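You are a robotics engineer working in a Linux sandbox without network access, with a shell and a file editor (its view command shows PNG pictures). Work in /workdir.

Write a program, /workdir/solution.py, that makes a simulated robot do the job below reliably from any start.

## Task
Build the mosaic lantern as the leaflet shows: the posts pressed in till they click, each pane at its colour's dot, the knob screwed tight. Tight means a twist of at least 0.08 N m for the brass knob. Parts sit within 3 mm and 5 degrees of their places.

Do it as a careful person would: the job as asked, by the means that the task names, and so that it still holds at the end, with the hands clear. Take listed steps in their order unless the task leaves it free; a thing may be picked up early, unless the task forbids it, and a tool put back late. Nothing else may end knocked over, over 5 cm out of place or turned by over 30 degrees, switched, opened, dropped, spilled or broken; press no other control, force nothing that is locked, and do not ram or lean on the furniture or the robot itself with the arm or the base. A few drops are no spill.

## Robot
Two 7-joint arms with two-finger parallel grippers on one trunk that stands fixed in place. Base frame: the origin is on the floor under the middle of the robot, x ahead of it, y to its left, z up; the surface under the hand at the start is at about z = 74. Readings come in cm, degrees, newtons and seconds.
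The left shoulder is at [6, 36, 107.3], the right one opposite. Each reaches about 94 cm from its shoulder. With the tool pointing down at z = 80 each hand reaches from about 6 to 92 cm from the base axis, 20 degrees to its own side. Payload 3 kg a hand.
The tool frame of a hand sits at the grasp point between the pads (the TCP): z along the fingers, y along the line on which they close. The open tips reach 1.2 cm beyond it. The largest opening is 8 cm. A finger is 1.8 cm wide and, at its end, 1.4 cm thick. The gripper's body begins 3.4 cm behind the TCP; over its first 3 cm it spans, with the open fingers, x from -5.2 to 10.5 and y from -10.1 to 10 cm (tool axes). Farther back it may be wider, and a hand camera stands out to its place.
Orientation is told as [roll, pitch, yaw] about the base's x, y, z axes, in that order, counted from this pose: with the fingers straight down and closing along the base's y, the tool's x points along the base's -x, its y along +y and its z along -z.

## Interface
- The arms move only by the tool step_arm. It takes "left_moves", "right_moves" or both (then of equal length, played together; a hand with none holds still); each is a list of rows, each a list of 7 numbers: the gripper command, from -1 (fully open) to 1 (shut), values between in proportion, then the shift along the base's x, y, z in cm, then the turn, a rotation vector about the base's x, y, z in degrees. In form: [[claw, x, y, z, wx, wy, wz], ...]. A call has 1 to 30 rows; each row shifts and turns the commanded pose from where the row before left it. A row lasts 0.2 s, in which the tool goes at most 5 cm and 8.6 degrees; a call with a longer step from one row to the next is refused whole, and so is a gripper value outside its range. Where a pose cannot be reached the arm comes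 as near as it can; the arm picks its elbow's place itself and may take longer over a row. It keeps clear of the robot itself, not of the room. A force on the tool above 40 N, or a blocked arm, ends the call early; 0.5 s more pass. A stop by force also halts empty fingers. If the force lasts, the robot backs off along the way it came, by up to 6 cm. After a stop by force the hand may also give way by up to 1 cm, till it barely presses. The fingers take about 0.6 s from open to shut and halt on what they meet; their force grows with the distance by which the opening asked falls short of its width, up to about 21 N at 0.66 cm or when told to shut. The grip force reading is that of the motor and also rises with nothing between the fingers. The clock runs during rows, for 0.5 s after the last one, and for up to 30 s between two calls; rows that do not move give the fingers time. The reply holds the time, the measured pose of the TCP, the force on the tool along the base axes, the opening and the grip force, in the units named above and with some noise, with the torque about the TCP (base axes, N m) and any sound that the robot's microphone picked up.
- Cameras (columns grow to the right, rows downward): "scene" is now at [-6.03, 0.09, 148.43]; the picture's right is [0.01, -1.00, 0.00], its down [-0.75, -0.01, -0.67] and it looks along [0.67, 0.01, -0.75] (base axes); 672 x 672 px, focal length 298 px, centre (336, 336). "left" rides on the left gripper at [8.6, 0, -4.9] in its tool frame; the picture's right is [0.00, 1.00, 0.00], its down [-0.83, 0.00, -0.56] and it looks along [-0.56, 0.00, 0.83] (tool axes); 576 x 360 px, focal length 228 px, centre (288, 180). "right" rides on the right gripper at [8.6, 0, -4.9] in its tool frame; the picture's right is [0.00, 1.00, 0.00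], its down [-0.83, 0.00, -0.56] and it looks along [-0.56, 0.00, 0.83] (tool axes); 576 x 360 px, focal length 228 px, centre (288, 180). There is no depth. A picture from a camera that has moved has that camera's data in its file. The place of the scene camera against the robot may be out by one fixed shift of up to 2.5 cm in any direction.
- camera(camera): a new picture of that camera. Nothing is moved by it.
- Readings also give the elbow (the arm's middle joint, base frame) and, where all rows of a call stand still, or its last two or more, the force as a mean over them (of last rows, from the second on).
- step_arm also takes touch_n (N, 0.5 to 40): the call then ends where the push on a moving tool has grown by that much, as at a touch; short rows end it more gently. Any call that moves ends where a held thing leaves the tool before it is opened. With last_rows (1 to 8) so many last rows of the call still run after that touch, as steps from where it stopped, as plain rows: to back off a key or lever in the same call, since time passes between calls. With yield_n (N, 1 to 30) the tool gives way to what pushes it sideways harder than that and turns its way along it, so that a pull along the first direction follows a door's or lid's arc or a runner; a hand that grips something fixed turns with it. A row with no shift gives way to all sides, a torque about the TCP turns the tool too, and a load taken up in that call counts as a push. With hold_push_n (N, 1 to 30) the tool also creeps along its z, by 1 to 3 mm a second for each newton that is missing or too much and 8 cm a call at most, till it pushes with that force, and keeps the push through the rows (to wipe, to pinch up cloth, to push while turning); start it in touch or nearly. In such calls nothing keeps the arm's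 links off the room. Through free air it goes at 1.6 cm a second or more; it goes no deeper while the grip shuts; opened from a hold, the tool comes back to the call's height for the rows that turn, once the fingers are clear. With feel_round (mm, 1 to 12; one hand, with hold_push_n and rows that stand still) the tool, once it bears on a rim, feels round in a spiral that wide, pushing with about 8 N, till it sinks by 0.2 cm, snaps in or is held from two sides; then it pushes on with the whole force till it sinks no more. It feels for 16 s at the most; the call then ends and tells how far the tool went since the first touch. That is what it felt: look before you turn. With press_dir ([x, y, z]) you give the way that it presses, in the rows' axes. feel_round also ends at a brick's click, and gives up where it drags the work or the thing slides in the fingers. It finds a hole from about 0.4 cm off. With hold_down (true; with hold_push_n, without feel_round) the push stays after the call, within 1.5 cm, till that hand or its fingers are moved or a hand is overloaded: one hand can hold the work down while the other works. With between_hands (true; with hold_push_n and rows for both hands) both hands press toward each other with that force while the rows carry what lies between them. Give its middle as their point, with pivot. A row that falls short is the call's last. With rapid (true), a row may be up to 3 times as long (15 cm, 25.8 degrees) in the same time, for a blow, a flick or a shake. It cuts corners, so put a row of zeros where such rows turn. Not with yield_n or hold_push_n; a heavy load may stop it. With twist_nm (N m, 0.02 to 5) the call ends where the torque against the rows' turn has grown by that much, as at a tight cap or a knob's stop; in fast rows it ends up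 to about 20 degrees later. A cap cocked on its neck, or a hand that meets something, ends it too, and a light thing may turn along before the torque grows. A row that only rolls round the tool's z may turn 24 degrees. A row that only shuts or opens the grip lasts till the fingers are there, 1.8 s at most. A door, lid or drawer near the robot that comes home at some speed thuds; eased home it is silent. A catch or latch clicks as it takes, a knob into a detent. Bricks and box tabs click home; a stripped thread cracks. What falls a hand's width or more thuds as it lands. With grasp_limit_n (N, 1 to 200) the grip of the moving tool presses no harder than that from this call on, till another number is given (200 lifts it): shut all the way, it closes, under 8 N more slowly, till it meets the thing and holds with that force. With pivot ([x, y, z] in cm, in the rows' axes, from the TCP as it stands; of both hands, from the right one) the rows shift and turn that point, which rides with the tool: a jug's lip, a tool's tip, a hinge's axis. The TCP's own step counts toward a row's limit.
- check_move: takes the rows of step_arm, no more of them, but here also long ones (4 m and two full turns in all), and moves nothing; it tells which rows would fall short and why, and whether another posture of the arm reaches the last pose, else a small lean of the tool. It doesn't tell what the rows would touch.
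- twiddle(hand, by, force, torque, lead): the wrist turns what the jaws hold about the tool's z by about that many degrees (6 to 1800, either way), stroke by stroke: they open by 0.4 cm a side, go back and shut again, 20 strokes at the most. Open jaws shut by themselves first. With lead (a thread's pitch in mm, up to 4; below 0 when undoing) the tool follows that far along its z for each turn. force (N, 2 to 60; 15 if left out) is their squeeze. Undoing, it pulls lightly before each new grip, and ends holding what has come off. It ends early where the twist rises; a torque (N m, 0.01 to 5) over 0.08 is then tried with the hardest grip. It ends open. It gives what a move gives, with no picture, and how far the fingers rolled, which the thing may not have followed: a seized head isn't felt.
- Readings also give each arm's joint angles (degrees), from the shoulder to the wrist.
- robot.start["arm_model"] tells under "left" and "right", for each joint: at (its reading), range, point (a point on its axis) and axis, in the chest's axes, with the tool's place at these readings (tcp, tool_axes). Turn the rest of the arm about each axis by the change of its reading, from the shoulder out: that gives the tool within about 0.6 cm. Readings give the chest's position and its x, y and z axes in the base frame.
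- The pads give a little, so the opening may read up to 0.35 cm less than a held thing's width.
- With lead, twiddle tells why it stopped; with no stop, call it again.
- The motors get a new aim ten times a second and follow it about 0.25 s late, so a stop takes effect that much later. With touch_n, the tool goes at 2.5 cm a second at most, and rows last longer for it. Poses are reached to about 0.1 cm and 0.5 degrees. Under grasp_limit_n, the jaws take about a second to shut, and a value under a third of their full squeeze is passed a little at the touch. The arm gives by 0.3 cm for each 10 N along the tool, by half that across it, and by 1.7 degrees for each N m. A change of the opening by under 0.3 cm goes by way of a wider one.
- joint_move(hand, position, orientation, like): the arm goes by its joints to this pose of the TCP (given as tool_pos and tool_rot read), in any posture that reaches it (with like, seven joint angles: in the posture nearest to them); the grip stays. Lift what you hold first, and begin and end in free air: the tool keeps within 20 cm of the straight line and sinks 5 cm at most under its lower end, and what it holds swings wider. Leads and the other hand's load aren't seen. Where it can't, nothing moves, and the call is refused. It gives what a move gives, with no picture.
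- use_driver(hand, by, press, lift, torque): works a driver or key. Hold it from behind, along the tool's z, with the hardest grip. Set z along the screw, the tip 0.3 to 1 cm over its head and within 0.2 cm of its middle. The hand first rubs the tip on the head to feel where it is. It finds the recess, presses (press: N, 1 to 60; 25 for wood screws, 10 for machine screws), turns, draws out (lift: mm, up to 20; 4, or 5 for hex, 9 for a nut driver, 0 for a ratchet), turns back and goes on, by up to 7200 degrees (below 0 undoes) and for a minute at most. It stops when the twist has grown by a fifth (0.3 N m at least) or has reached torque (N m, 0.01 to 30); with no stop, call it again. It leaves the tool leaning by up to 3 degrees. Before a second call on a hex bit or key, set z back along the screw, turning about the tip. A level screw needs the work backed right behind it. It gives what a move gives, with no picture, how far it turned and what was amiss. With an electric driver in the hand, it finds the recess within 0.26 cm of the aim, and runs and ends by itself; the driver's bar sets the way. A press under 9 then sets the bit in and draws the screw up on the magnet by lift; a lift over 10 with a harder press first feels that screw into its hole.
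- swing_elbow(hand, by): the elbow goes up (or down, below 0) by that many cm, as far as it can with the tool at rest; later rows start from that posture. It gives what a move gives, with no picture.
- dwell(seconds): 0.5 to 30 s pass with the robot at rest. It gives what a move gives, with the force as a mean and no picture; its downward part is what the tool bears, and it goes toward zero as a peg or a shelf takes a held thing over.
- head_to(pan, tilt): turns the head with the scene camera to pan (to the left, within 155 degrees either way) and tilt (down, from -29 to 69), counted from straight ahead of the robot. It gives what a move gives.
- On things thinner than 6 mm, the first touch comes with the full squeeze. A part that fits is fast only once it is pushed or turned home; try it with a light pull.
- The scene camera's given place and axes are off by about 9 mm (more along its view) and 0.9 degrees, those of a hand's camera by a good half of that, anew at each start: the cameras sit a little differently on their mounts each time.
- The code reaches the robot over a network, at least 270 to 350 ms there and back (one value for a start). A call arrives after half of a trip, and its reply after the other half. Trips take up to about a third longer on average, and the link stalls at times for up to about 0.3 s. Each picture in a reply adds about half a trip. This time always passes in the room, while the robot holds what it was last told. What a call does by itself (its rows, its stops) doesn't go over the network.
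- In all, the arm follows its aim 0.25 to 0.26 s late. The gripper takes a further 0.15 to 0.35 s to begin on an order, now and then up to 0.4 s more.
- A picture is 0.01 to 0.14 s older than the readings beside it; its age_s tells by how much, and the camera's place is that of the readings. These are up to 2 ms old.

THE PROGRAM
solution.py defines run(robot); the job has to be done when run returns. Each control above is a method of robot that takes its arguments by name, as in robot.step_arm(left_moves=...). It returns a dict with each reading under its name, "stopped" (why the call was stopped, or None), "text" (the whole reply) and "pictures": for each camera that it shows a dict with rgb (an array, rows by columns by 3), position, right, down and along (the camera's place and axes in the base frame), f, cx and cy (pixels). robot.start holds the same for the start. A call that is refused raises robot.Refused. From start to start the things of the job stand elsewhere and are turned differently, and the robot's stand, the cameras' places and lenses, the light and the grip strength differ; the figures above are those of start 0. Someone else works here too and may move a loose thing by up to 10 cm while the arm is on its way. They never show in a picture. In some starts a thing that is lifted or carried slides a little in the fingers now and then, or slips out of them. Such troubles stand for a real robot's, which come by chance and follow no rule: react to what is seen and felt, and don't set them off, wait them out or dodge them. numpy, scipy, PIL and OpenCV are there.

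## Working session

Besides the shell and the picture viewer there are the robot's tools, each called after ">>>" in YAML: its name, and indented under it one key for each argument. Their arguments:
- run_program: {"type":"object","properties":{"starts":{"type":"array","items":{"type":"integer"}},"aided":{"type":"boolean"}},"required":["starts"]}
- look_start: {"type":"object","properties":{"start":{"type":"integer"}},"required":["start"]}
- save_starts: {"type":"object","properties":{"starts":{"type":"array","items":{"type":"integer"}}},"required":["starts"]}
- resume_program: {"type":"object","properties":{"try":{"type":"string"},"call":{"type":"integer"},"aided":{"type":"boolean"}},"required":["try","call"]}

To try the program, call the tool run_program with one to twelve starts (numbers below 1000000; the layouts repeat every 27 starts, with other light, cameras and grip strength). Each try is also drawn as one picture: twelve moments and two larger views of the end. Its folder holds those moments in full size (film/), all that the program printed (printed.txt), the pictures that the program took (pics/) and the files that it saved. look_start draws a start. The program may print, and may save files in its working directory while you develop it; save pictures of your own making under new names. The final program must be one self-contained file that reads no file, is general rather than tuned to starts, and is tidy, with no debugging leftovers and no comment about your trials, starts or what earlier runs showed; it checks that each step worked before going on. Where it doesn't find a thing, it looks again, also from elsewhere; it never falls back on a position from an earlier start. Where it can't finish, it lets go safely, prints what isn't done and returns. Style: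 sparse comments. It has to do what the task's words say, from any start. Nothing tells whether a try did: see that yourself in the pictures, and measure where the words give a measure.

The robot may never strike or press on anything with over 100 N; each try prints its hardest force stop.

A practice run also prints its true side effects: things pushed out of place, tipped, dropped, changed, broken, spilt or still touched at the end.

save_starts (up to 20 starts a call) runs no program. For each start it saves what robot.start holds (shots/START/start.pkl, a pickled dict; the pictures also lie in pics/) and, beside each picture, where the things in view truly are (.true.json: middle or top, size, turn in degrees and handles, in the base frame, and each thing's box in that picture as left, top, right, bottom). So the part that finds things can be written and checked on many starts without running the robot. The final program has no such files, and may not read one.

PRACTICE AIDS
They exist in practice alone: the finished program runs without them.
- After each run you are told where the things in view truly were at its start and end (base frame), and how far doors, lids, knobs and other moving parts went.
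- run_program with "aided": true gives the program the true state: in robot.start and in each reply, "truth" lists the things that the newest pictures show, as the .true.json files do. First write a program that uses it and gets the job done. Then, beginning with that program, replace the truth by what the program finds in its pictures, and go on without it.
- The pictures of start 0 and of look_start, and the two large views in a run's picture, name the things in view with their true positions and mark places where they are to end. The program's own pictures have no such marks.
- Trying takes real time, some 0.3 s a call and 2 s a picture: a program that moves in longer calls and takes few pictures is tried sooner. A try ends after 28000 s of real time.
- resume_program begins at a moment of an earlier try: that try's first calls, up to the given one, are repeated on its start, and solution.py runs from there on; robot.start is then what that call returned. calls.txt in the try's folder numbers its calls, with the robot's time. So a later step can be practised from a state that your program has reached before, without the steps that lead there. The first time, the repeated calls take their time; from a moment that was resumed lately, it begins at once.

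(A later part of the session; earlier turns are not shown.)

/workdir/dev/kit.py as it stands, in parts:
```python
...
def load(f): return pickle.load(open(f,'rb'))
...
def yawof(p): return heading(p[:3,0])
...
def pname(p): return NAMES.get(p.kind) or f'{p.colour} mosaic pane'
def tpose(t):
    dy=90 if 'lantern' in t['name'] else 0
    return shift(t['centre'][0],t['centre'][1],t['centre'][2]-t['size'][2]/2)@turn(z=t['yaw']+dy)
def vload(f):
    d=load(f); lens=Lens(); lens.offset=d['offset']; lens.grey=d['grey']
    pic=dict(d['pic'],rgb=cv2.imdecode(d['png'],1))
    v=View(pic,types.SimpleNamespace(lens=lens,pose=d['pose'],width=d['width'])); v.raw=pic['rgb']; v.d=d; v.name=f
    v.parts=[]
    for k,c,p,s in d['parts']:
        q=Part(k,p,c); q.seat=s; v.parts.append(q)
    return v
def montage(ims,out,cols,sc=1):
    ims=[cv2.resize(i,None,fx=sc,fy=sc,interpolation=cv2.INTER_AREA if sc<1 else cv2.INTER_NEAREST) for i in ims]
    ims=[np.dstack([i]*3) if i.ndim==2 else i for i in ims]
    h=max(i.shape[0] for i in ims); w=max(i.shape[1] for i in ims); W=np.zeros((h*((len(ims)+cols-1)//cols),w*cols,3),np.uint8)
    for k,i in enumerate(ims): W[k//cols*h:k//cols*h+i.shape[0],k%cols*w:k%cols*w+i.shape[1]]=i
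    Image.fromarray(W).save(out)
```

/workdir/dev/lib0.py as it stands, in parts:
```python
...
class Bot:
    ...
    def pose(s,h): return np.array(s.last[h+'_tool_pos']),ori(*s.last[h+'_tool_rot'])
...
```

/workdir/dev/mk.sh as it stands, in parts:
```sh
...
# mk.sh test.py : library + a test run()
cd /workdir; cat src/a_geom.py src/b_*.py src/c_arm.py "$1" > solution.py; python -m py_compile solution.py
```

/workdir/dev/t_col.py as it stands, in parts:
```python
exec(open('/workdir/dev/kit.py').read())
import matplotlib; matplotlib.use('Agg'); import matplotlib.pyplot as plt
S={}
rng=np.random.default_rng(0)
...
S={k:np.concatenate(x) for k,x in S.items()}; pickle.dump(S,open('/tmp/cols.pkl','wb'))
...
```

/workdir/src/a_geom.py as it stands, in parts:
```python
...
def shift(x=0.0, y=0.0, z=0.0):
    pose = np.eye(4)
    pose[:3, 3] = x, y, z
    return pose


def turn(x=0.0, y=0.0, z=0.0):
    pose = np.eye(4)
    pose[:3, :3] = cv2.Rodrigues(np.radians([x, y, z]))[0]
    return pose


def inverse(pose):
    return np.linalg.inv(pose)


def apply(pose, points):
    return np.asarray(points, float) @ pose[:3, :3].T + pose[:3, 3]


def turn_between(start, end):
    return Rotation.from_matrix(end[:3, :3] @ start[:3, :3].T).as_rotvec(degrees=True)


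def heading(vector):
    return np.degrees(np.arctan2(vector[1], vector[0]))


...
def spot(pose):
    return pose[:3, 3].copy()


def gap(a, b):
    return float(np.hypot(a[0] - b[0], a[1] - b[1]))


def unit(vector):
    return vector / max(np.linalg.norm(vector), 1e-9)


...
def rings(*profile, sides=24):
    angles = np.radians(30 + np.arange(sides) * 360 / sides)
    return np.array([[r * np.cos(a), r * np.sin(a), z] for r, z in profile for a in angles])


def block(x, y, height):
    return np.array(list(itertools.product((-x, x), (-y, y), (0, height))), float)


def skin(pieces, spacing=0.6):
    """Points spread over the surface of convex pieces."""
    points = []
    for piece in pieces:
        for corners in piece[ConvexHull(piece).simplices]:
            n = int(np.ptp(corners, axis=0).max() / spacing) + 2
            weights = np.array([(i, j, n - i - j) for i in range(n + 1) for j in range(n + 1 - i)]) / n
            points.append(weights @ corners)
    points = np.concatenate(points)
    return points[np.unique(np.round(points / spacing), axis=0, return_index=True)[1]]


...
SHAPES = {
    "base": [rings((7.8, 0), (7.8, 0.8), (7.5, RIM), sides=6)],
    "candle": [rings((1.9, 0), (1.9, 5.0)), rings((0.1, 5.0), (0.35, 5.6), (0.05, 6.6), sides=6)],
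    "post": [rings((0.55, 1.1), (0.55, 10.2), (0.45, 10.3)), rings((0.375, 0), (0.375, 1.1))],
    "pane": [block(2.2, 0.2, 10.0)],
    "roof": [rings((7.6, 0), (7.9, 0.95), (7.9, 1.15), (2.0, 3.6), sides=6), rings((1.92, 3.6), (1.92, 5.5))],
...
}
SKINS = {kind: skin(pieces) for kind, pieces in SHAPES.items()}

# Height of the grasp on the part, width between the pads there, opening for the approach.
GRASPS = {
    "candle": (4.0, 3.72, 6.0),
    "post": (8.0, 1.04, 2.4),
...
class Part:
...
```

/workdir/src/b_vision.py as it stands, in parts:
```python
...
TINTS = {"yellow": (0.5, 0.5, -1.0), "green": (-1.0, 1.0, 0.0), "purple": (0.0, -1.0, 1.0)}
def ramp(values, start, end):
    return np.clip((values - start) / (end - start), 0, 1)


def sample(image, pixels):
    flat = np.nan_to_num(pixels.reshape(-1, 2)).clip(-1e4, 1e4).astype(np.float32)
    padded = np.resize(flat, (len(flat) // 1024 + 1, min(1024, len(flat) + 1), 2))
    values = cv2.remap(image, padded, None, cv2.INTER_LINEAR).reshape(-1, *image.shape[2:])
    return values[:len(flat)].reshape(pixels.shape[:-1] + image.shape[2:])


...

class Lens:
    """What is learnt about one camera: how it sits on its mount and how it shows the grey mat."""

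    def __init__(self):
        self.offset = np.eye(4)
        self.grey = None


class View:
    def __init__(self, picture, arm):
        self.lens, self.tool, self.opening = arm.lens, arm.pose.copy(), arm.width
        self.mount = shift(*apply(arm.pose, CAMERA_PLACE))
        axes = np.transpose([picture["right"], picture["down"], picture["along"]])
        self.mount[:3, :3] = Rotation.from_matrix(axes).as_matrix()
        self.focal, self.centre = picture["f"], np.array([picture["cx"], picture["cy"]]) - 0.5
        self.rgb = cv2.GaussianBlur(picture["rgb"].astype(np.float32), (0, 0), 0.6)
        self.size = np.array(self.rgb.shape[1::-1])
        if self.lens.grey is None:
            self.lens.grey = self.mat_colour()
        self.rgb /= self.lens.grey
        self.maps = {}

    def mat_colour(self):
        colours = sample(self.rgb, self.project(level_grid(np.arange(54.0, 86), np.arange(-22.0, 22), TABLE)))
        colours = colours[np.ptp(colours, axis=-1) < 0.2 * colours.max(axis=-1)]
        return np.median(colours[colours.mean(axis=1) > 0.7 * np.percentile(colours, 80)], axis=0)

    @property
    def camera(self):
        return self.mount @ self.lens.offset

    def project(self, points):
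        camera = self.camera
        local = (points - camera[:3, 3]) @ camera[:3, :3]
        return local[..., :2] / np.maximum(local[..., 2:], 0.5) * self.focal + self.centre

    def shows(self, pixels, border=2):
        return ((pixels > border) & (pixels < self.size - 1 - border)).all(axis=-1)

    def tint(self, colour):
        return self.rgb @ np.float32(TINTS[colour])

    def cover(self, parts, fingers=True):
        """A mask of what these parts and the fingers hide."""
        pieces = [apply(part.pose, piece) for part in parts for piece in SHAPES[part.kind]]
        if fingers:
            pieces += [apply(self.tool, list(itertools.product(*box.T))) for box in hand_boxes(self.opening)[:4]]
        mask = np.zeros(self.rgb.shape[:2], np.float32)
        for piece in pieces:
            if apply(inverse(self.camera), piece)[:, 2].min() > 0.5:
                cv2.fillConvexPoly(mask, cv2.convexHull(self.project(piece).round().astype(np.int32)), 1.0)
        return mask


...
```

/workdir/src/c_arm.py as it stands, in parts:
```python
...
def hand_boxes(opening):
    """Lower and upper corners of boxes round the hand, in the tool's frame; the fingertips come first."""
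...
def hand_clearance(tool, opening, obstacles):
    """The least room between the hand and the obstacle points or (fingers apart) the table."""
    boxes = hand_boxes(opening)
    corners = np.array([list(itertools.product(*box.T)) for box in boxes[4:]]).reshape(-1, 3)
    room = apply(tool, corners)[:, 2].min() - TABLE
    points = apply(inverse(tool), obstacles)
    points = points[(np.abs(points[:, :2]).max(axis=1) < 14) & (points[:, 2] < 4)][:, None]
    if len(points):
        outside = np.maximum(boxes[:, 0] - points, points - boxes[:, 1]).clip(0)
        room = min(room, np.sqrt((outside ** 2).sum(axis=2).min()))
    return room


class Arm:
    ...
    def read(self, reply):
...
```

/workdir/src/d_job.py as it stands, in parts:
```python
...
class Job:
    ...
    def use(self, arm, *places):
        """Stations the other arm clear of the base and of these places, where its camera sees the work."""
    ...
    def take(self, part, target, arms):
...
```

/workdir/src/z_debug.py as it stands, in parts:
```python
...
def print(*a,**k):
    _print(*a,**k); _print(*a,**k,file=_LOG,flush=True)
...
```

View /tmp/a.png

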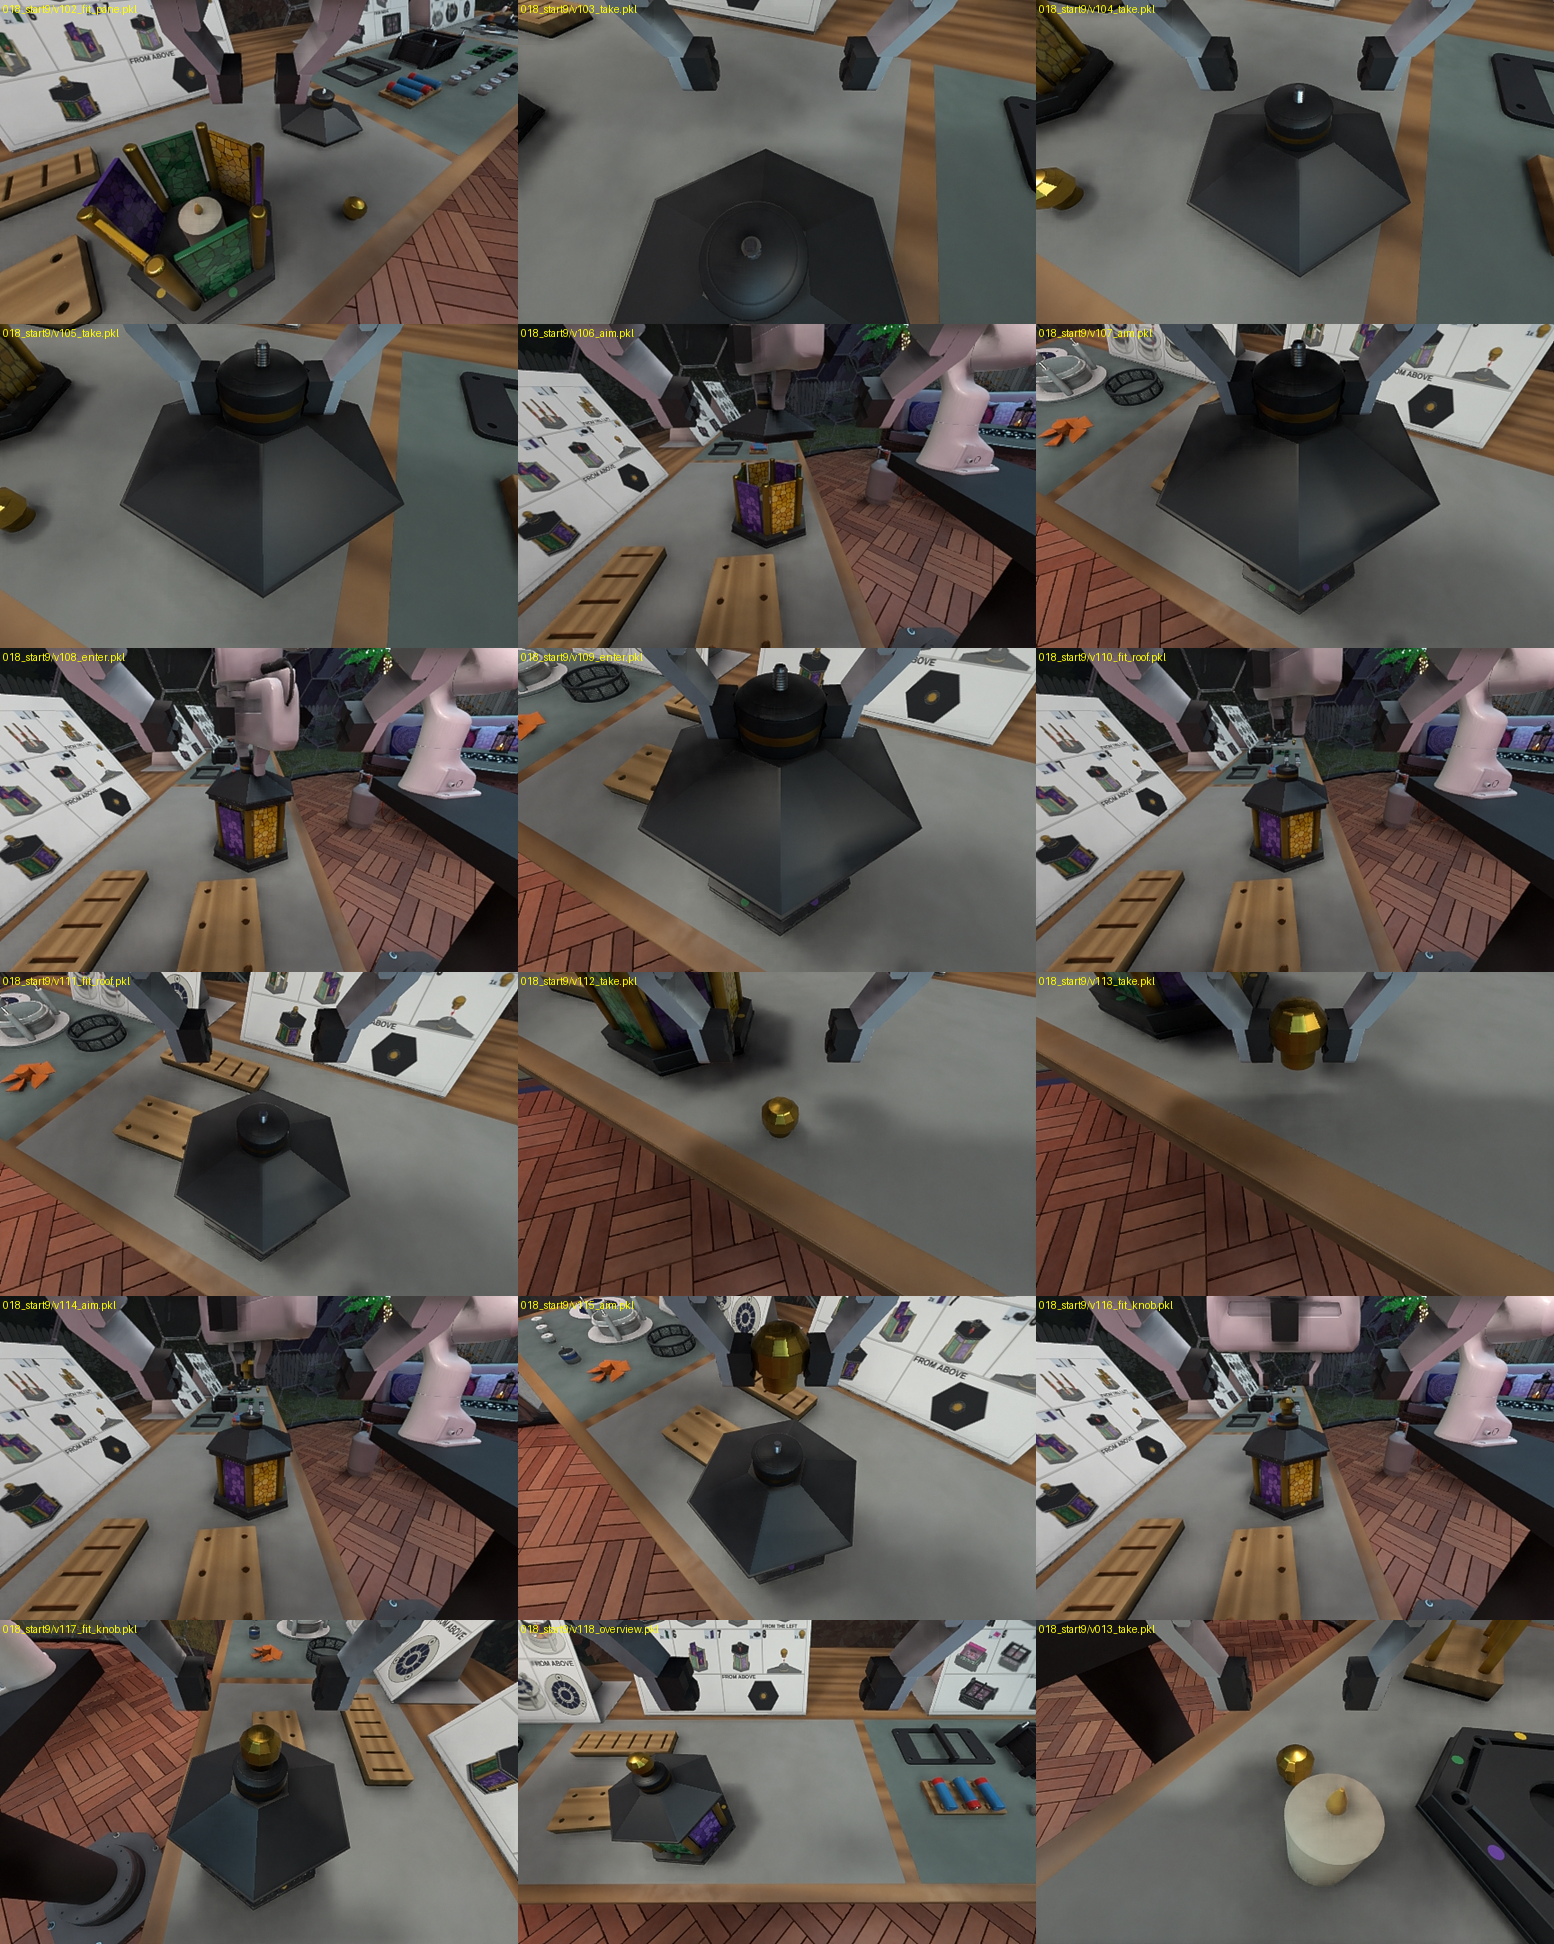

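```bash
cd /workdir && python - <<'E'
s=open('dev/t_col.py').read()
s=s.replace("import matplotlib; matplotlib.use('Agg'); import matplotlib.pyplot as plt\n","")
s=s[:s.index("fig,ax=")]+'''
for k,x in sorted(S.items()):
    L=np.log(x+0.05); q=[3,15,50,85,97]
    print(f'{k:12s}',len(x),'rg',np.percentile(L[:,0]-L[:,1],q).round(2),'gb',np.percentile(L[:,1]-L[:,2],q).round(2),'g',np.percentile(x[:,1],q).round(2))
'''
open('dev/t_col.py','w').write(s)
E
python dev/t_col.py
```

```text
base         3969 rg [-0.11 -0.04 -0.    0.04  0.13] gb [-0.15 -0.1  -0.05 -0.01  0.05] g [0.05 0.12 0.26 0.4  0.63]
candle       4468 rg [-0.05  0.    0.08  0.23  0.26] gb [-0.05  0.04  0.07  0.09  0.28] g [0.24 0.57 0.87 1.3  1.63]
green        10868 rg [-1.   -0.73 -0.34 -0.    0.25] gb [0.   0.15 0.39 0.59 0.82] g [0.19 0.31 0.49 0.76 1.13]
green_edge   3840 rg [-0.98 -0.86 -0.56 -0.05  0.2 ] gb [-0.01  0.11  0.36  0.42  0.47] g [0.29 0.45 0.54 0.72 1.02]
holder       8363 rg [0.14 0.22 0.24 0.27 0.35] gb [0.21 0.31 0.36 0.4  0.45] g [0.32 0.54 0.81 1.04 1.23]
knob         2520 rg [0.01 0.16 0.25 0.31 0.52] gb [0.42 0.75 0.99 1.18 1.37] g [0.16 0.27 0.45 0.78 1.55]
mat          22920 rg [-0.02 -0.01 -0.    0.01  0.02] gb [-0.02 -0.01 -0.    0.    0.01] g [0.65 0.77 0.95 1.11 1.24]
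post         48441 rg [0.04 0.21 0.33 0.45 0.52] gb [0.06 0.45 1.03 1.38 1.63] g [0.18 0.31 0.44 0.57 0.81]
purple       15290 rg [0.01 0.15 0.37 0.54 0.74] gb [-1.25 -0.89 -0.52 -0.07  0.34] g [0.05 0.12 0.26 0.51 0.93]
purple_edge  3180 rg [-0.01  0.08  0.37  0.48  0.62] gb [-1.08 -0.96 -0.71 -0.05  0.32] g [0.08 0.19 0.25 0.59 1.  ]
rack         7980 rg [0.04 0.2  0.25 0.28 0.34] gb [0.05 0.31 0.36 0.41 0.5 ] g [0.15 0.31 0.57 0.8  0.97]
roof         1800 rg [-0.15 -0.07 -0.02  0.02  0.06] gb [-0.13 -0.09 -0.06 -0.01  0.02] g [0.09 0.23 0.35 0.57 0.88]
yellow       8604 rg [0.05 0.2  0.28 0.37 0.46] gb [0.03 0.35 0.76 1.19 1.48] g [0.13 0.32 0.62 0.91 1.22]
yellow_edge  3240 rg [0.03 0.19 0.24 0.29 0.33] gb [0.03 0.38 1.07 1.42 1.6 ] g [0.26 0.55 0.69 0.82 1.05]
```

```bash
cd /workdir && python - <<'E'
p='src/a_geom.py'; s=open(p).read()
s=s.replace('''def apply(pose, points):
    return np.asarray(points, float) @ pose[:3, :3].T + pose[:3, 3]
''','''def apply(pose, points):
    return np.asarray(points, float) @ pose[:3, :3].T + pose[:3, 3]


def motions(steps):
    """One pose for each row of three shifts and three turns."""
    poses = np.tile(np.eye(4), (len(steps), 1, 1))
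    poses[:, :3, :3] = Rotation.from_rotvec(steps[:, 3:], degrees=True).as_matrix()
    poses[:, :3, 3] = steps[:, :3]
    return poses
''')
s=s.replace('''def skin(pieces''','''def faces(piece):
    return np.unique(ConvexHull(piece).equations.round(4), axis=0)


def skin(pieces''')
s=s.replace('''SKINS = {kind: skin(pieces) for kind, pieces in SHAPES.items()}
''','''SKINS = {kind: skin(pieces) for kind, pieces in SHAPES.items()}
FACES = {kind: [faces(piece) for piece in pieces] for kind, pieces in SHAPES.items()}
STUFFS = {"base": "iron", "roof": "iron", "post": "yellow", "knob": "yellow", "candle": "wax", "pane": "glass",
          "holder": "wood", "rack": "wood"}
''')
s=s.replace('''    @property
    def position(self):''','''    @property
    def stuff(self):
        return self.colour or STUFFS[self.kind]

    def at(self, pose):
        return Part(self.kind, pose, self.colour)

    @property
    def position(self):''')
s=s.replace('"candle": (4.0, 3.72, 6.0)','"candle": (3.5, 3.72, 6.0)')
open(p,'w').write(s)
p='src/b_vision.py'; s=open(p).read()
s=s.replace('''    def cover(self, parts''','''    def likeness(self, stuff, blur):
        """How much each pixel looks like this stuff, from 0 to 1."""
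        if not self.maps:
            self.maps = {(name, 0): image for name, image in sort_colours(self.rgb).items()}
        if (stuff, blur) not in self.maps:
            self.maps[stuff, blur] = cv2.GaussianBlur(self.maps[stuff, 0], (0, 0), blur)
        return self.maps[stuff, blur]

    def cover(self, parts''')
s=s.replace('''class Lens:''','''def sort_colours(rgb):
    red, green, blue = np.log(rgb + 0.05).transpose(2, 0, 1)
    reddish, warm, light = red - green, green - blue, rgb[..., 1]
    faint = cv2.medianBlur(warm, 5)
    maps = {
        "yellow": ramp(warm, 0.42, 0.8) * ramp(reddish, -0.15, 0.05),
        "green": ramp(reddish, -0.15, -0.45) * ramp(warm, -0.1, 0.1),
        "purple": ramp(warm, -0.18, -0.5) * ramp(reddish, -0.1, 0.1),
        "wood": ramp(np.minimum(reddish, warm), 0.08, 0.2) * ramp(warm, 0.75, 0.5),
        "wax": ramp(faint, 0.02, 0.05) * ramp(faint, 0.22, 0.14) * ramp(reddish, -0.08, -0.02) * ramp(light, 0.35, 0.55),
        "iron": np.maximum(ramp(light, 0.75, 0.45), ramp(faint, -0.015, -0.05) * ramp(light, 1.1, 0.8))
        * ramp(np.hypot(reddish, warm), 0.35, 0.2),
    }
    return dict(maps, glass=np.maximum.reduce([maps[colour] for colour in TINTS]))


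class Lens:''')
open(p,'w').write(s)
E
cat > src/b_wshape.py <<'E'


# ---------------------------------------------------------------- parts, found by their outlines

def pierced(planes, pose, eye, points, reach):
    """Which rays from the eye meet a convex piece within reach times the way to their point."""
    eye, points = apply(inverse(pose), eye), apply(inverse(pose), points)
    slopes = (points - eye) @ planes[:, :3].T
    crossings = (0.05 - planes[:, :3] @ eye - planes[:, 3]) / np.where(np.abs(slopes) < 1e-9, 1e-9, slopes)
    first = np.where(slopes < 0, crossings, 0).max(axis=1)
    return first < np.where(slopes >= 0, crossings, reach).min(axis=1).clip(None, reach)


def contour(view, corners, count=100):
    """Points along the outline of a convex piece as the camera sees it, and their outward normals in the picture."""
    pixels = view.project(corners)
    ring = cv2.convexHull(pixels.astype(np.float32), returnPoints=False)[:, 0]
    ring = np.r_[ring, ring[0]]
    sides = np.diff(pixels[ring], axis=0)
    lengths = np.linalg.norm(sides, axis=1) + 1e-6
    ends = np.r_[0, lengths.cumsum()]
    marks = np.arange(0.3, ends[-1], max(1.5, ends[-1] / count))
    side = np.searchsorted(ends, marks) - 1
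    points = np.transpose([np.interp(marks, ends, axis) for axis in corners[ring].T])
    return points, (sides[:, ::-1] * (1, -1) / lengths[:, None])[side]


class Outline:
    """What one view should show of the edges of some parts, to be tried at nearby places."""

    def __init__(self, view, parts, others=(), count=100):
        self.view, self.strokes = view, []
        eye = spot(view.camera)
        solids = [(part, k, planes) for part in (*parts, *others) for k, planes in enumerate(FACES[part.kind])]
        for part in parts:
            for k, piece in enumerate(SHAPES[part.kind][:1 if part.kind == "candle" else None]):
                corners = apply(part.pose, piece)
                if apply(inverse(view.camera), corners)[:, 2].min() < 0.5:
                    continue
                points, normals = contour(view, corners, count)
                free = np.ones(len(points), bool)
                for other, j, planes in solids:
                    if other is not part or j != k:
                        free &= ~pierced(planes, other.pose, eye, points, 9 if other.stuff == part.stuff else 1)
                if others:
                    free &= view.shows(view.project(points), 4)
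                    for planes in view.fingers:
                        free &= ~pierced(planes, view.tool, eye, points, 1)
                if free.any():
                    self.strokes.append((part.stuff, points[free], normals[free]))

    def places(self, points, moves):
        return self.view.project(points @ moves[:, :3, :3].transpose(0, 2, 1) + moves[:, None, :3, 3])

    def contrast(self, moves, blur):
        """For each move and each point, how much more the inside is like the part than the outside."""
        view, columns = self.view, [np.zeros((len(moves), 0))]
        for stuff, points, normals in self.strokes:
            pixels, across = self.places(points, moves), (blur + 1) * normals
            image = view.likeness(stuff, blur)
            step = sample(image, pixels - across) - sample(image, pixels + across)
            columns.append(np.where(view.shows(pixels), step, np.nan))
        return np.hstack(columns)

    def sharpness(self, moves):
        columns = [np.zeros((len(moves), 0))]
        for _, points, normals in self.strokes:
            pixels = self.places(points, moves)
            step = sample(self.view.rgb, pixels - 0.8 * normals) - sample(self.view.rgb, pixels + 0.8 * normals)
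            columns.append(np.sqrt(np.linalg.norm(step, axis=-1).clip(0, 0.8)))
        return np.hstack(columns)

    def travel(self, moves):
        """How many pixels each move shifts each point across the outline."""
        columns = [((self.places(points, moves) - self.view.project(points)) * normals).sum(axis=-1)
                   for _, points, normals in self.strokes]
        return np.abs(np.hstack([np.zeros((len(moves), 0))] + columns))


def moved(parts, move):
    return [part.at(move @ part.pose) for part in parts]


def match(views, parts, others):
    """How well the views bear these parts out, from 0 to about 1."""
    steps = np.hstack([Outline(view, parts, others).contrast(np.eye(4)[None], 1) for view in views])
    return np.nansum(steps) / max(np.isfinite(steps).sum(), 20)


def refine(views, parts, others, frame, spans):
    """The move that lays the parts' outline best on the views; spans limit its shifts and turns in this frame."""
    spans, free, best = np.array(spans, float), np.flatnonzero(spans), np.zeros(6)
    ticks = np.linspace(-1, 1, {1: 41, 2: 15, 3: 9, 4: 5}.get(len(free), 3))
    grid = np.zeros((len(ticks) ** len(free), 6))
    grid[:, free] = list(itertools.product(ticks, repeat=len(free)))
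    reach = spans.copy()
    for _ in range(12):
        def moves(steps):
            return frame @ motions(best + steps) @ inverse(motions(best[None])[0]) @ inverse(frame)

        here = moved(parts, frame @ motions(best[None])[0] @ inverse(frame))
        outlines = [Outline(view, here, others, 200 // len(parts) + 40) for view in views]
        travel = np.hstack([outline.travel(moves(np.diag(reach * (ticks[1] - ticks[0]))[free])) for outline in outlines])
        if travel.shape[1] < 8:
            break
        coarseness = np.percentile(travel, 98, axis=1)
        blur = int(np.clip(coarseness.max() / 2 + 0.5, 1, 8))
        weights = (travel / (travel.sum(axis=1, keepdims=True) + 1e-9)).sum(axis=0)
        steps = (best + grid * reach).clip(-spans, spans) - best
        scores = np.nan_to_num(np.hstack([outline.contrast(moves(steps), blur) for outline in outlines]))
        if blur == 1:
            scores += 2 * np.hstack([outline.sharpness(moves(steps)) for outline in outlines])
        best = best + steps[(scores @ weights - 1e-3 * (grid ** 2).sum(axis=1)).argmax()]
        if coarseness.max() < 0.3:
            break
        reach[free] *= np.where(coarseness > 0.4 * coarseness.max(), max(0.3, 0.62 - 0.03 * len(ticks)), 1)
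    return frame @ motions(best[None])[0] @ inverse(frame)
E
python - <<'E'
p='/workdir/src/b_vision.py'; s=open(p).read()
s=s.replace("""        self.maps = {}
""","""        self.maps = {}
        self.fingers = [faces(box_corners(box)) for box in hand_boxes(arm.width)[:4]]
""",1)
s=s.replace("apply(self.tool, list(itertools.product(*box.T)))","apply(self.tool, box_corners(box))")
open(p,'w').write(s)
p='/workdir/src/c_arm.py'; s=open(p).read()
s=s.replace("np.array([list(itertools.product(*box.T)) for box in boxes[4:]]).reshape(-1, 3)","np.concatenate([box_corners(box) for box in boxes[4:]])")
open(p,'w').write(s)
p='/workdir/src/a_geom.py'; s=open(p).read()
s=s.replace('''def block(x, y, height):
    return np.array(list(itertools.product((-x, x), (-y, y), (0, height))), float)
''','''def box_corners(box):
    return np.array(list(itertools.product(*np.transpose(box))), float)


def block(x, y, height):
    return box_corners([(-x, -y, 0), (x, y, height)])
''')
open(p,'w').write(s)
E
cat >> dev/kit.py <<'E'
def draw(v,parts,others,box=None,sc=3,pad=25,img=None,gain=1.0):
    o=Outline(v,parts,others or [Part('knob',shift(0,0,0))],160); im=(v.rgb*150*gain).clip(0,255).astype(np.uint8) if img is None else np.dstack([(img*255).astype(np.uint8)]*3)
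    px=np.concatenate([v.project(p) for _,p,_ in o.strokes]) if o.strokes else np.array([[288,180.]])
    c=(px.min(0)+px.max(0))/2; h=np.array(box) /2 if box else np.ptp(px,axis=0)/2+pad
    x0,y0=(c-h).astype(int); w,hh=(2*h).astype(int)
    M=np.float32([[sc,0,(-x0+.5)*sc-.5],[0,sc,(-y0+.5)*sc-.5]]); im=cv2.warpAffine(im,M,(int(w*sc),int(hh*sc)),flags=cv2.INTER_CUBIC)
    for p in px@M[:,:2].T+M[:,2]: cv2.circle(im,tuple((p*16).astype(int)),12,(255,0,0),-1,cv2.LINE_AA,4)
    return np.ascontiguousarray(im[::-1,::-1])
E
cat > dev/t_see.py <<'E'
exec(open('/workdir/dev/kit.py').read())
kind=sys.argv[1]; rng=np.random.default_rng(0); R=[]; ims=[]
for run in sorted(glob.glob('runs/018_*')+glob.glob('runs/015_*')):
    F=sorted(glob.glob(run+'/v*take.pkl'))
    for f,g in zip(F,F[1:]):
        d,e=load(f),load(g)
        if d['load'] is not None or e['load'] is None or e['parts'][e['load']][0]!=kind: continue
        v=vload(f); p=v.parts[e['load']]
        t=min((t for t in d['truth'] if t['name']==pname(p)),key=lambda t:gap(t['centre'],p.position)); T=tpose(t)
        for q in v.parts:
            if q is not p and q.seat is None and q.kind in('post','pane'):
                c=[u for u in d['truth'] if u['name']==pname(q) and gap(u['centre'],q.position)<1.5]
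                if c: q.pose=tpose(c[0])
        others=[q for q in v.parts if q is not p]
        p.pose=shift(*rng.uniform(-.4,.4,2))@T@turn(z=rng.uniform(-3,3)*(kind=='roof'))
        t0=time.time()
        spans={'roof':(1,1,0,0,0,6),'pane':(.8,.8,0,5,0,0)}.get(kind,(1,1,0,0,0,0))
        p.pose=refine([v],[p],others,p.pose@shift(z=0.7*(kind=='pane')),spans)@p.pose
        err=(apply(p.pose,[0,0,t['size'][2]/2])-t['centre']); ax=unit(v.tool[:3,0]*(1,1,0))
        R.append([err@ax,err@v.tool[:3,1],(yawof(p.pose)-yawof(T)+30)%60-30,np.degrees(np.arccos(min(1,p.pose[2,2])))-t['tilt'],match([v],[p],others),time.time()-t0])
        ims.append((np.hypot(*R[-1][:2]),f,v,p,others))
R=np.array(R); print(kind,len(R),'mean',R.mean(0),'sd',R.std(0),'\n max',np.abs(R).max(0),'minmatch',np.sort(R[:,4])[:4])
ims.sort(key=lambda x:-x[0]); print([(round(e,2),f[5:-9]) for e,f,*_ in ims[:4]])
box={'roof':(330,260),'knob':(80,80),'candle':(160,160)}.get(kind,(90,200)); sc={'roof':2,'knob':4,'candle':2.5}.get(kind,3)
montage([draw(v,[p],o,box,sc) for _,_,v,p,o in ims[:2 if kind=='roof' else 5]],f'/tmp/{kind}.png',5 if kind!='roof' else 2)
E
for k in post pane candle knob roof; do python dev/t_see.py $k; done
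```

```text
post 54 mean [-0.03  -0.002  0.     0.     0.688  0.046] sd [0.229 0.038 0.    0.    0.045 0.005] 
 max [0.964 0.081 0.    0.    0.785 0.058] minmatch [0.576 0.58  0.62  0.622]
[(np.float64(0.96), '015_start2/v038'), (np.float64(0.78), '018_start7/v021'), (np.float64(0.7), '018_start9/v023'), (np.float64(0.59), '018_start8/v021')]
pane 51 mean [ 0.08   0.002  0.    -0.04   0.743  0.105] sd [0.082 0.041 0.    0.309 0.097 0.017] 
 max [0.265 0.093 0.    0.812 0.908 0.154] minmatch [0.553 0.587 0.593 0.595]
[(np.float64(0.27), '018_start8/v084'), (np.float64(0.26), '018_start4/v080'), (np.float64(0.21), '015_start2/v068'), (np.float64(0.19), '018_start8/v098')]
candle 9 mean [ 0.041 -0.003  0.     0.     0.725  0.042] sd [0.042 0.03  0.    0.    0.031 0.003] 
 max [0.145 0.048 0.    0.    0.781 0.047] minmatch [0.678 0.68  0.715 0.723]
[(np.float64(0.14), '015_start2/v013'), (np.float64(0.07), '018_start6/v013'), (np.float64(0.06), '018_start8/v013'), (np.float64(0.06), '015_start1/v013')]
knob 7 mean [-0.078 -0.019  0.     0.     0.675  0.034] sd [0.077 0.026 0.    0.    0.047 0.001] 
 max [0.219 0.056 0.    0.    0.747 0.037] minmatch [0.611 0.63  0.638 0.683]
[(np.float64(0.22), '018_start7/v109'), (np.float64(0.13), '018_start9/v112'), (np.float64(0.12), '018_start9/v013'), (np.float64(0.07), '018_start4/v111')]
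roof 6 mean [-0.015 -0.006  0.394  0.     0.783  0.164] sd [0.018 0.048 0.287 0.    0.017 0.013] 
 max [0.038 0.092 0.853 0.    0.816 0.187] minmatch [0.762 0.773 0.776 0.783]
[(np.float64(0.09), '018_start4/v103'), (np.float64(0.06), '018_start9/v104'), (np.float64(0.06), '018_start6/v111'), (np.float64(0.03), '018_start5/v099')]
```

```bash
cd /workdir && python - <<'E'
from PIL import Image
ims=[Image.open(f'/tmp/{k}.png') for k in ('post','pane','knob')]
W=Image.new('RGB',(max(i.width for i in ims),sum(i.height for i in ims))); y=0
for i in ims: W.paste(i,(0,y)); y+=i.height
W.save('/tmp/a.png')
E
```

```text
(no output)
```

View /tmp/a.png

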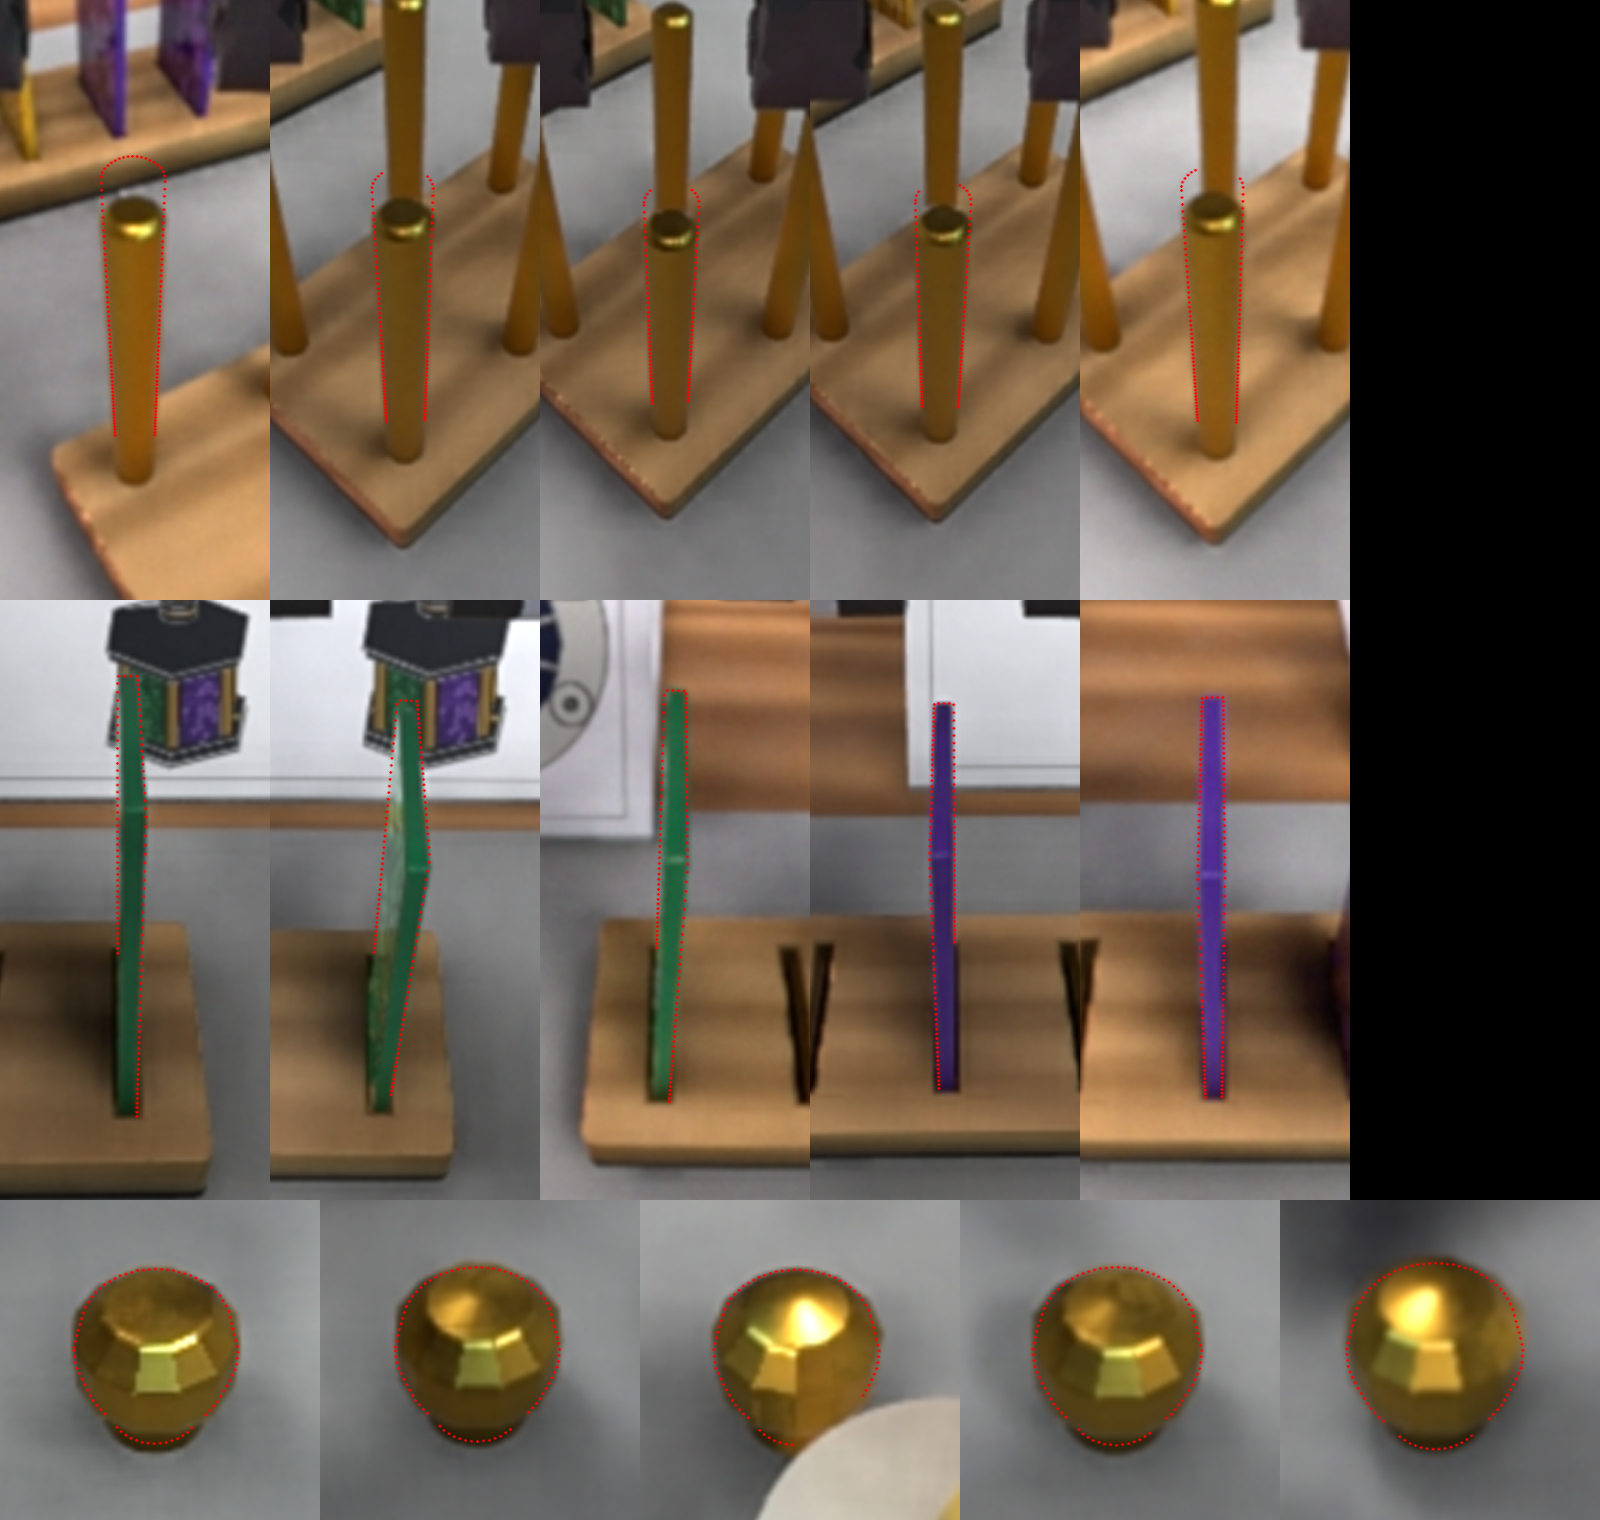

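```bash
cd /workdir && python - <<'E'
p='src/b_wshape.py'; s=open(p).read()
s=s.replace('''def pierced(planes, pose, eye, points, reach):
    """Which rays from the eye meet a convex piece within reach times the way to their point."""''','''def pierced(planes, pose, eye, points, reach):
    """Which rays from the eye meet a convex piece within reach times the way to their point."""''')
s=s.replace("9 if other.stuff == part.stuff else 1)","9 if other.stuff == part.stuff else 0.99)")
open(p,'w').write(s)
E
cat > dev/t_shape.py <<'E'
# fits shape parameters: maximises edge sharpness with the pose free
exec(open('/workdir/dev/kit.py').read())
from scipy.optimize import minimize
kind=sys.argv[1]; data=[]
for run in sorted(glob.glob('runs/018_*')):
    for f in sorted(glob.glob(run+'/v*.pkl')):
        d=load(f)
        if kind in('holder','rack'):
            if not('take' in f or 'aim' in f or 'cal' in f) or d['hand']!='left' or hash(f)%3: continue
        elif not any(x in f for x in('take','aim','fit_roof')) or (d['holder'] and d['hand'] not in d['holder']): continue
        v=vload(f); p=[q for q in v.parts if q.kind==kind][0]
        if d['load'] is not None and kind=='post': p=v.parts[d['load']]
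        if p.kind!=kind or (kind=='post' and d['load'] is None): continue
        if np.linalg.norm(p.middle-spot(v.camera))>(26 if kind in('holder','rack') else 20) or not v.shows(v.project(p.middle)): continue
        data.append((v,p,[q for q in v.parts if q is not p]))
data=data[::max(1,len(data)//24)]; print(len(data))
MK={'knob':(lambda a:[rings((a[0],a[1]),(a[2],a[3]),(a[4],a[5]),(a[6],a[7]),(a[8],a[9]),(0.05,2.7)),rings((a[10],0),(a[10],a[1]))],[.8,.55,1.1,1.0,1.27,1.5,1.2,2.0,.85,2.45,.8]),
 'holder':(lambda a:[box_corners([(-a[0],-a[1],a[2]),(a[0],a[1],a[3])])],[6.8,4.2,0,1.8]),
 'rack':(lambda a:[box_corners([(-a[0],-a[1],a[2]),(a[0],a[1],a[3])])],[3.3,10.8,0,1.8]),
 'candle':(lambda a:[rings((a[0]-a[2],0),(a[0],a[2]),(a[0],a[1]-a[3]),(a[0]-a[3],a[1])),SHAPES['candle'][1]],[1.9,5,0.05,.05]),
 'roof':(lambda a:[rings((a[0],0),(a[0],a[1]),(a[2],a[1]),(a[2],a[3]),(2.0,3.6),sides=6),rings((a[4],3.6),(a[4],a[5]),(a[6],5.5))],[7.6,.95,7.9,1.15,1.92,5.3,1.5])}
mk,a=MK[kind]; a=np.array(a,float)
def setshape(a): SHAPES[kind]=mk(a); FACES[kind]=[faces(x) for x in SHAPES[kind]]
def resid(v,p,o):
    O=Outline(v,[p],o,80); out=[]
    for st,pts,n in O.strokes:
        px=v.project(pts); ts=np.arange(-3,3.01,.25); prof=sample(v.rgb,px[:,None]+ts[None,:,None]*n[:,None])
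        g=np.linalg.norm(prof[:,4:]-prof[:,:-4],axis=-1); k=g.argmax(1); ok=(g.max(1)>0.1)&(k>0)&(k<g.shape[1]-1)
        out.append(np.c_[px+ts[2:-2][k][:,None]*n,n][ok])
    return np.concatenate(out) if out else np.zeros((0,4))
def dist(v,p,pts):
    ds=[]
    for piece in SHAPES[kind][:1 if kind=='candle' else None]:
        E=ConvexHull(v.project(apply(p.pose,piece))).equations; ds.append((pts[:,:2]@E[:,:2].T+E[:,2]).max(1))
    return np.min(ds,0)
a0=a.copy()
for it in range(4):
    setshape(a)
    for v,p,o in data:
        held=v.d['load'] is not None and v.parts[v.d['load']] is p
        p.pose=refine([v],[p],o,p.pose,(.4,.4,0,0,0,2*(kind in('holder','rack','roof'))))@p.pose
    P=[resid(*x) for x in data]
    def f(x):
        SHAPES[kind]=mk(x); return np.r_[np.concatenate([dist(v,p,q) for (v,p,o),q in zip(data,P)]),(x-a0)*8]
    r=least_squares(f,a,loss='cauchy',f_scale=.5,diff_step=1e-3,x_scale=1,max_nfev=8); a=r.x; print(a.round(2),np.median(np.abs(r.fun)).round(2))
setshape(a)
montage([draw(v,[p],o,(300,200) if kind in('holder','rack','roof') else (120,120),1.6 if kind in('holder','rack','roof') else 3) for v,p,o in data[1:9:2]],f'/tmp/{kind}.png',4)
E
for k in knob holder rack candle roof; do python dev/t_shape.py $k 2>&1 | tail -3; done; python - <<'E'
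from PIL import Image
ims=[Image.open(f'/tmp/{k}.png') for k in ('knob','holder','rack','candle','roof')]
W=Image.new('RGB',(max(i.width for i in ims),sum(i.height for i in ims))); y=0
for i in ims: W.paste(i,(0,y)); y+=i.height
W.save('/tmp/a.png')
E
```

```text
[0.76 0.57 1.22 1.11 1.25 1.88 1.19 2.07 0.78 2.52 0.84] 0.28
[0.78 0.57 1.22 1.1  1.25 1.88 1.19 2.07 0.78 2.52 0.85] 0.3
[0.8  0.55 1.21 1.08 1.25 1.87 1.19 2.06 0.79 2.51 0.85] 0.3
[ 6.77  4.17 -0.14  1.77] 0.24
[ 6.76  4.16 -0.19  1.78] 0.26
[ 6.75  4.16 -0.21  1.78] 0.26
[ 3.25 10.77 -0.22  1.76] 0.24
[ 3.24 10.77 -0.27  1.75] 0.25
[ 3.24 10.78 -0.31  1.74] 0.24
[1.9  4.97 0.12 0.07] 0.23
[1.9  4.98 0.13 0.07] 0.25
[1.9  4.98 0.14 0.07] 0.25
[7.6  1.01 7.9  1.18 1.9  5.44 1.5 ] 0.25
[7.6  1.   7.89 1.18 1.79 5.54 1.5 ] 0.24
[7.6  1.   7.89 1.19 1.7  5.62 1.5 ] 0.25
```

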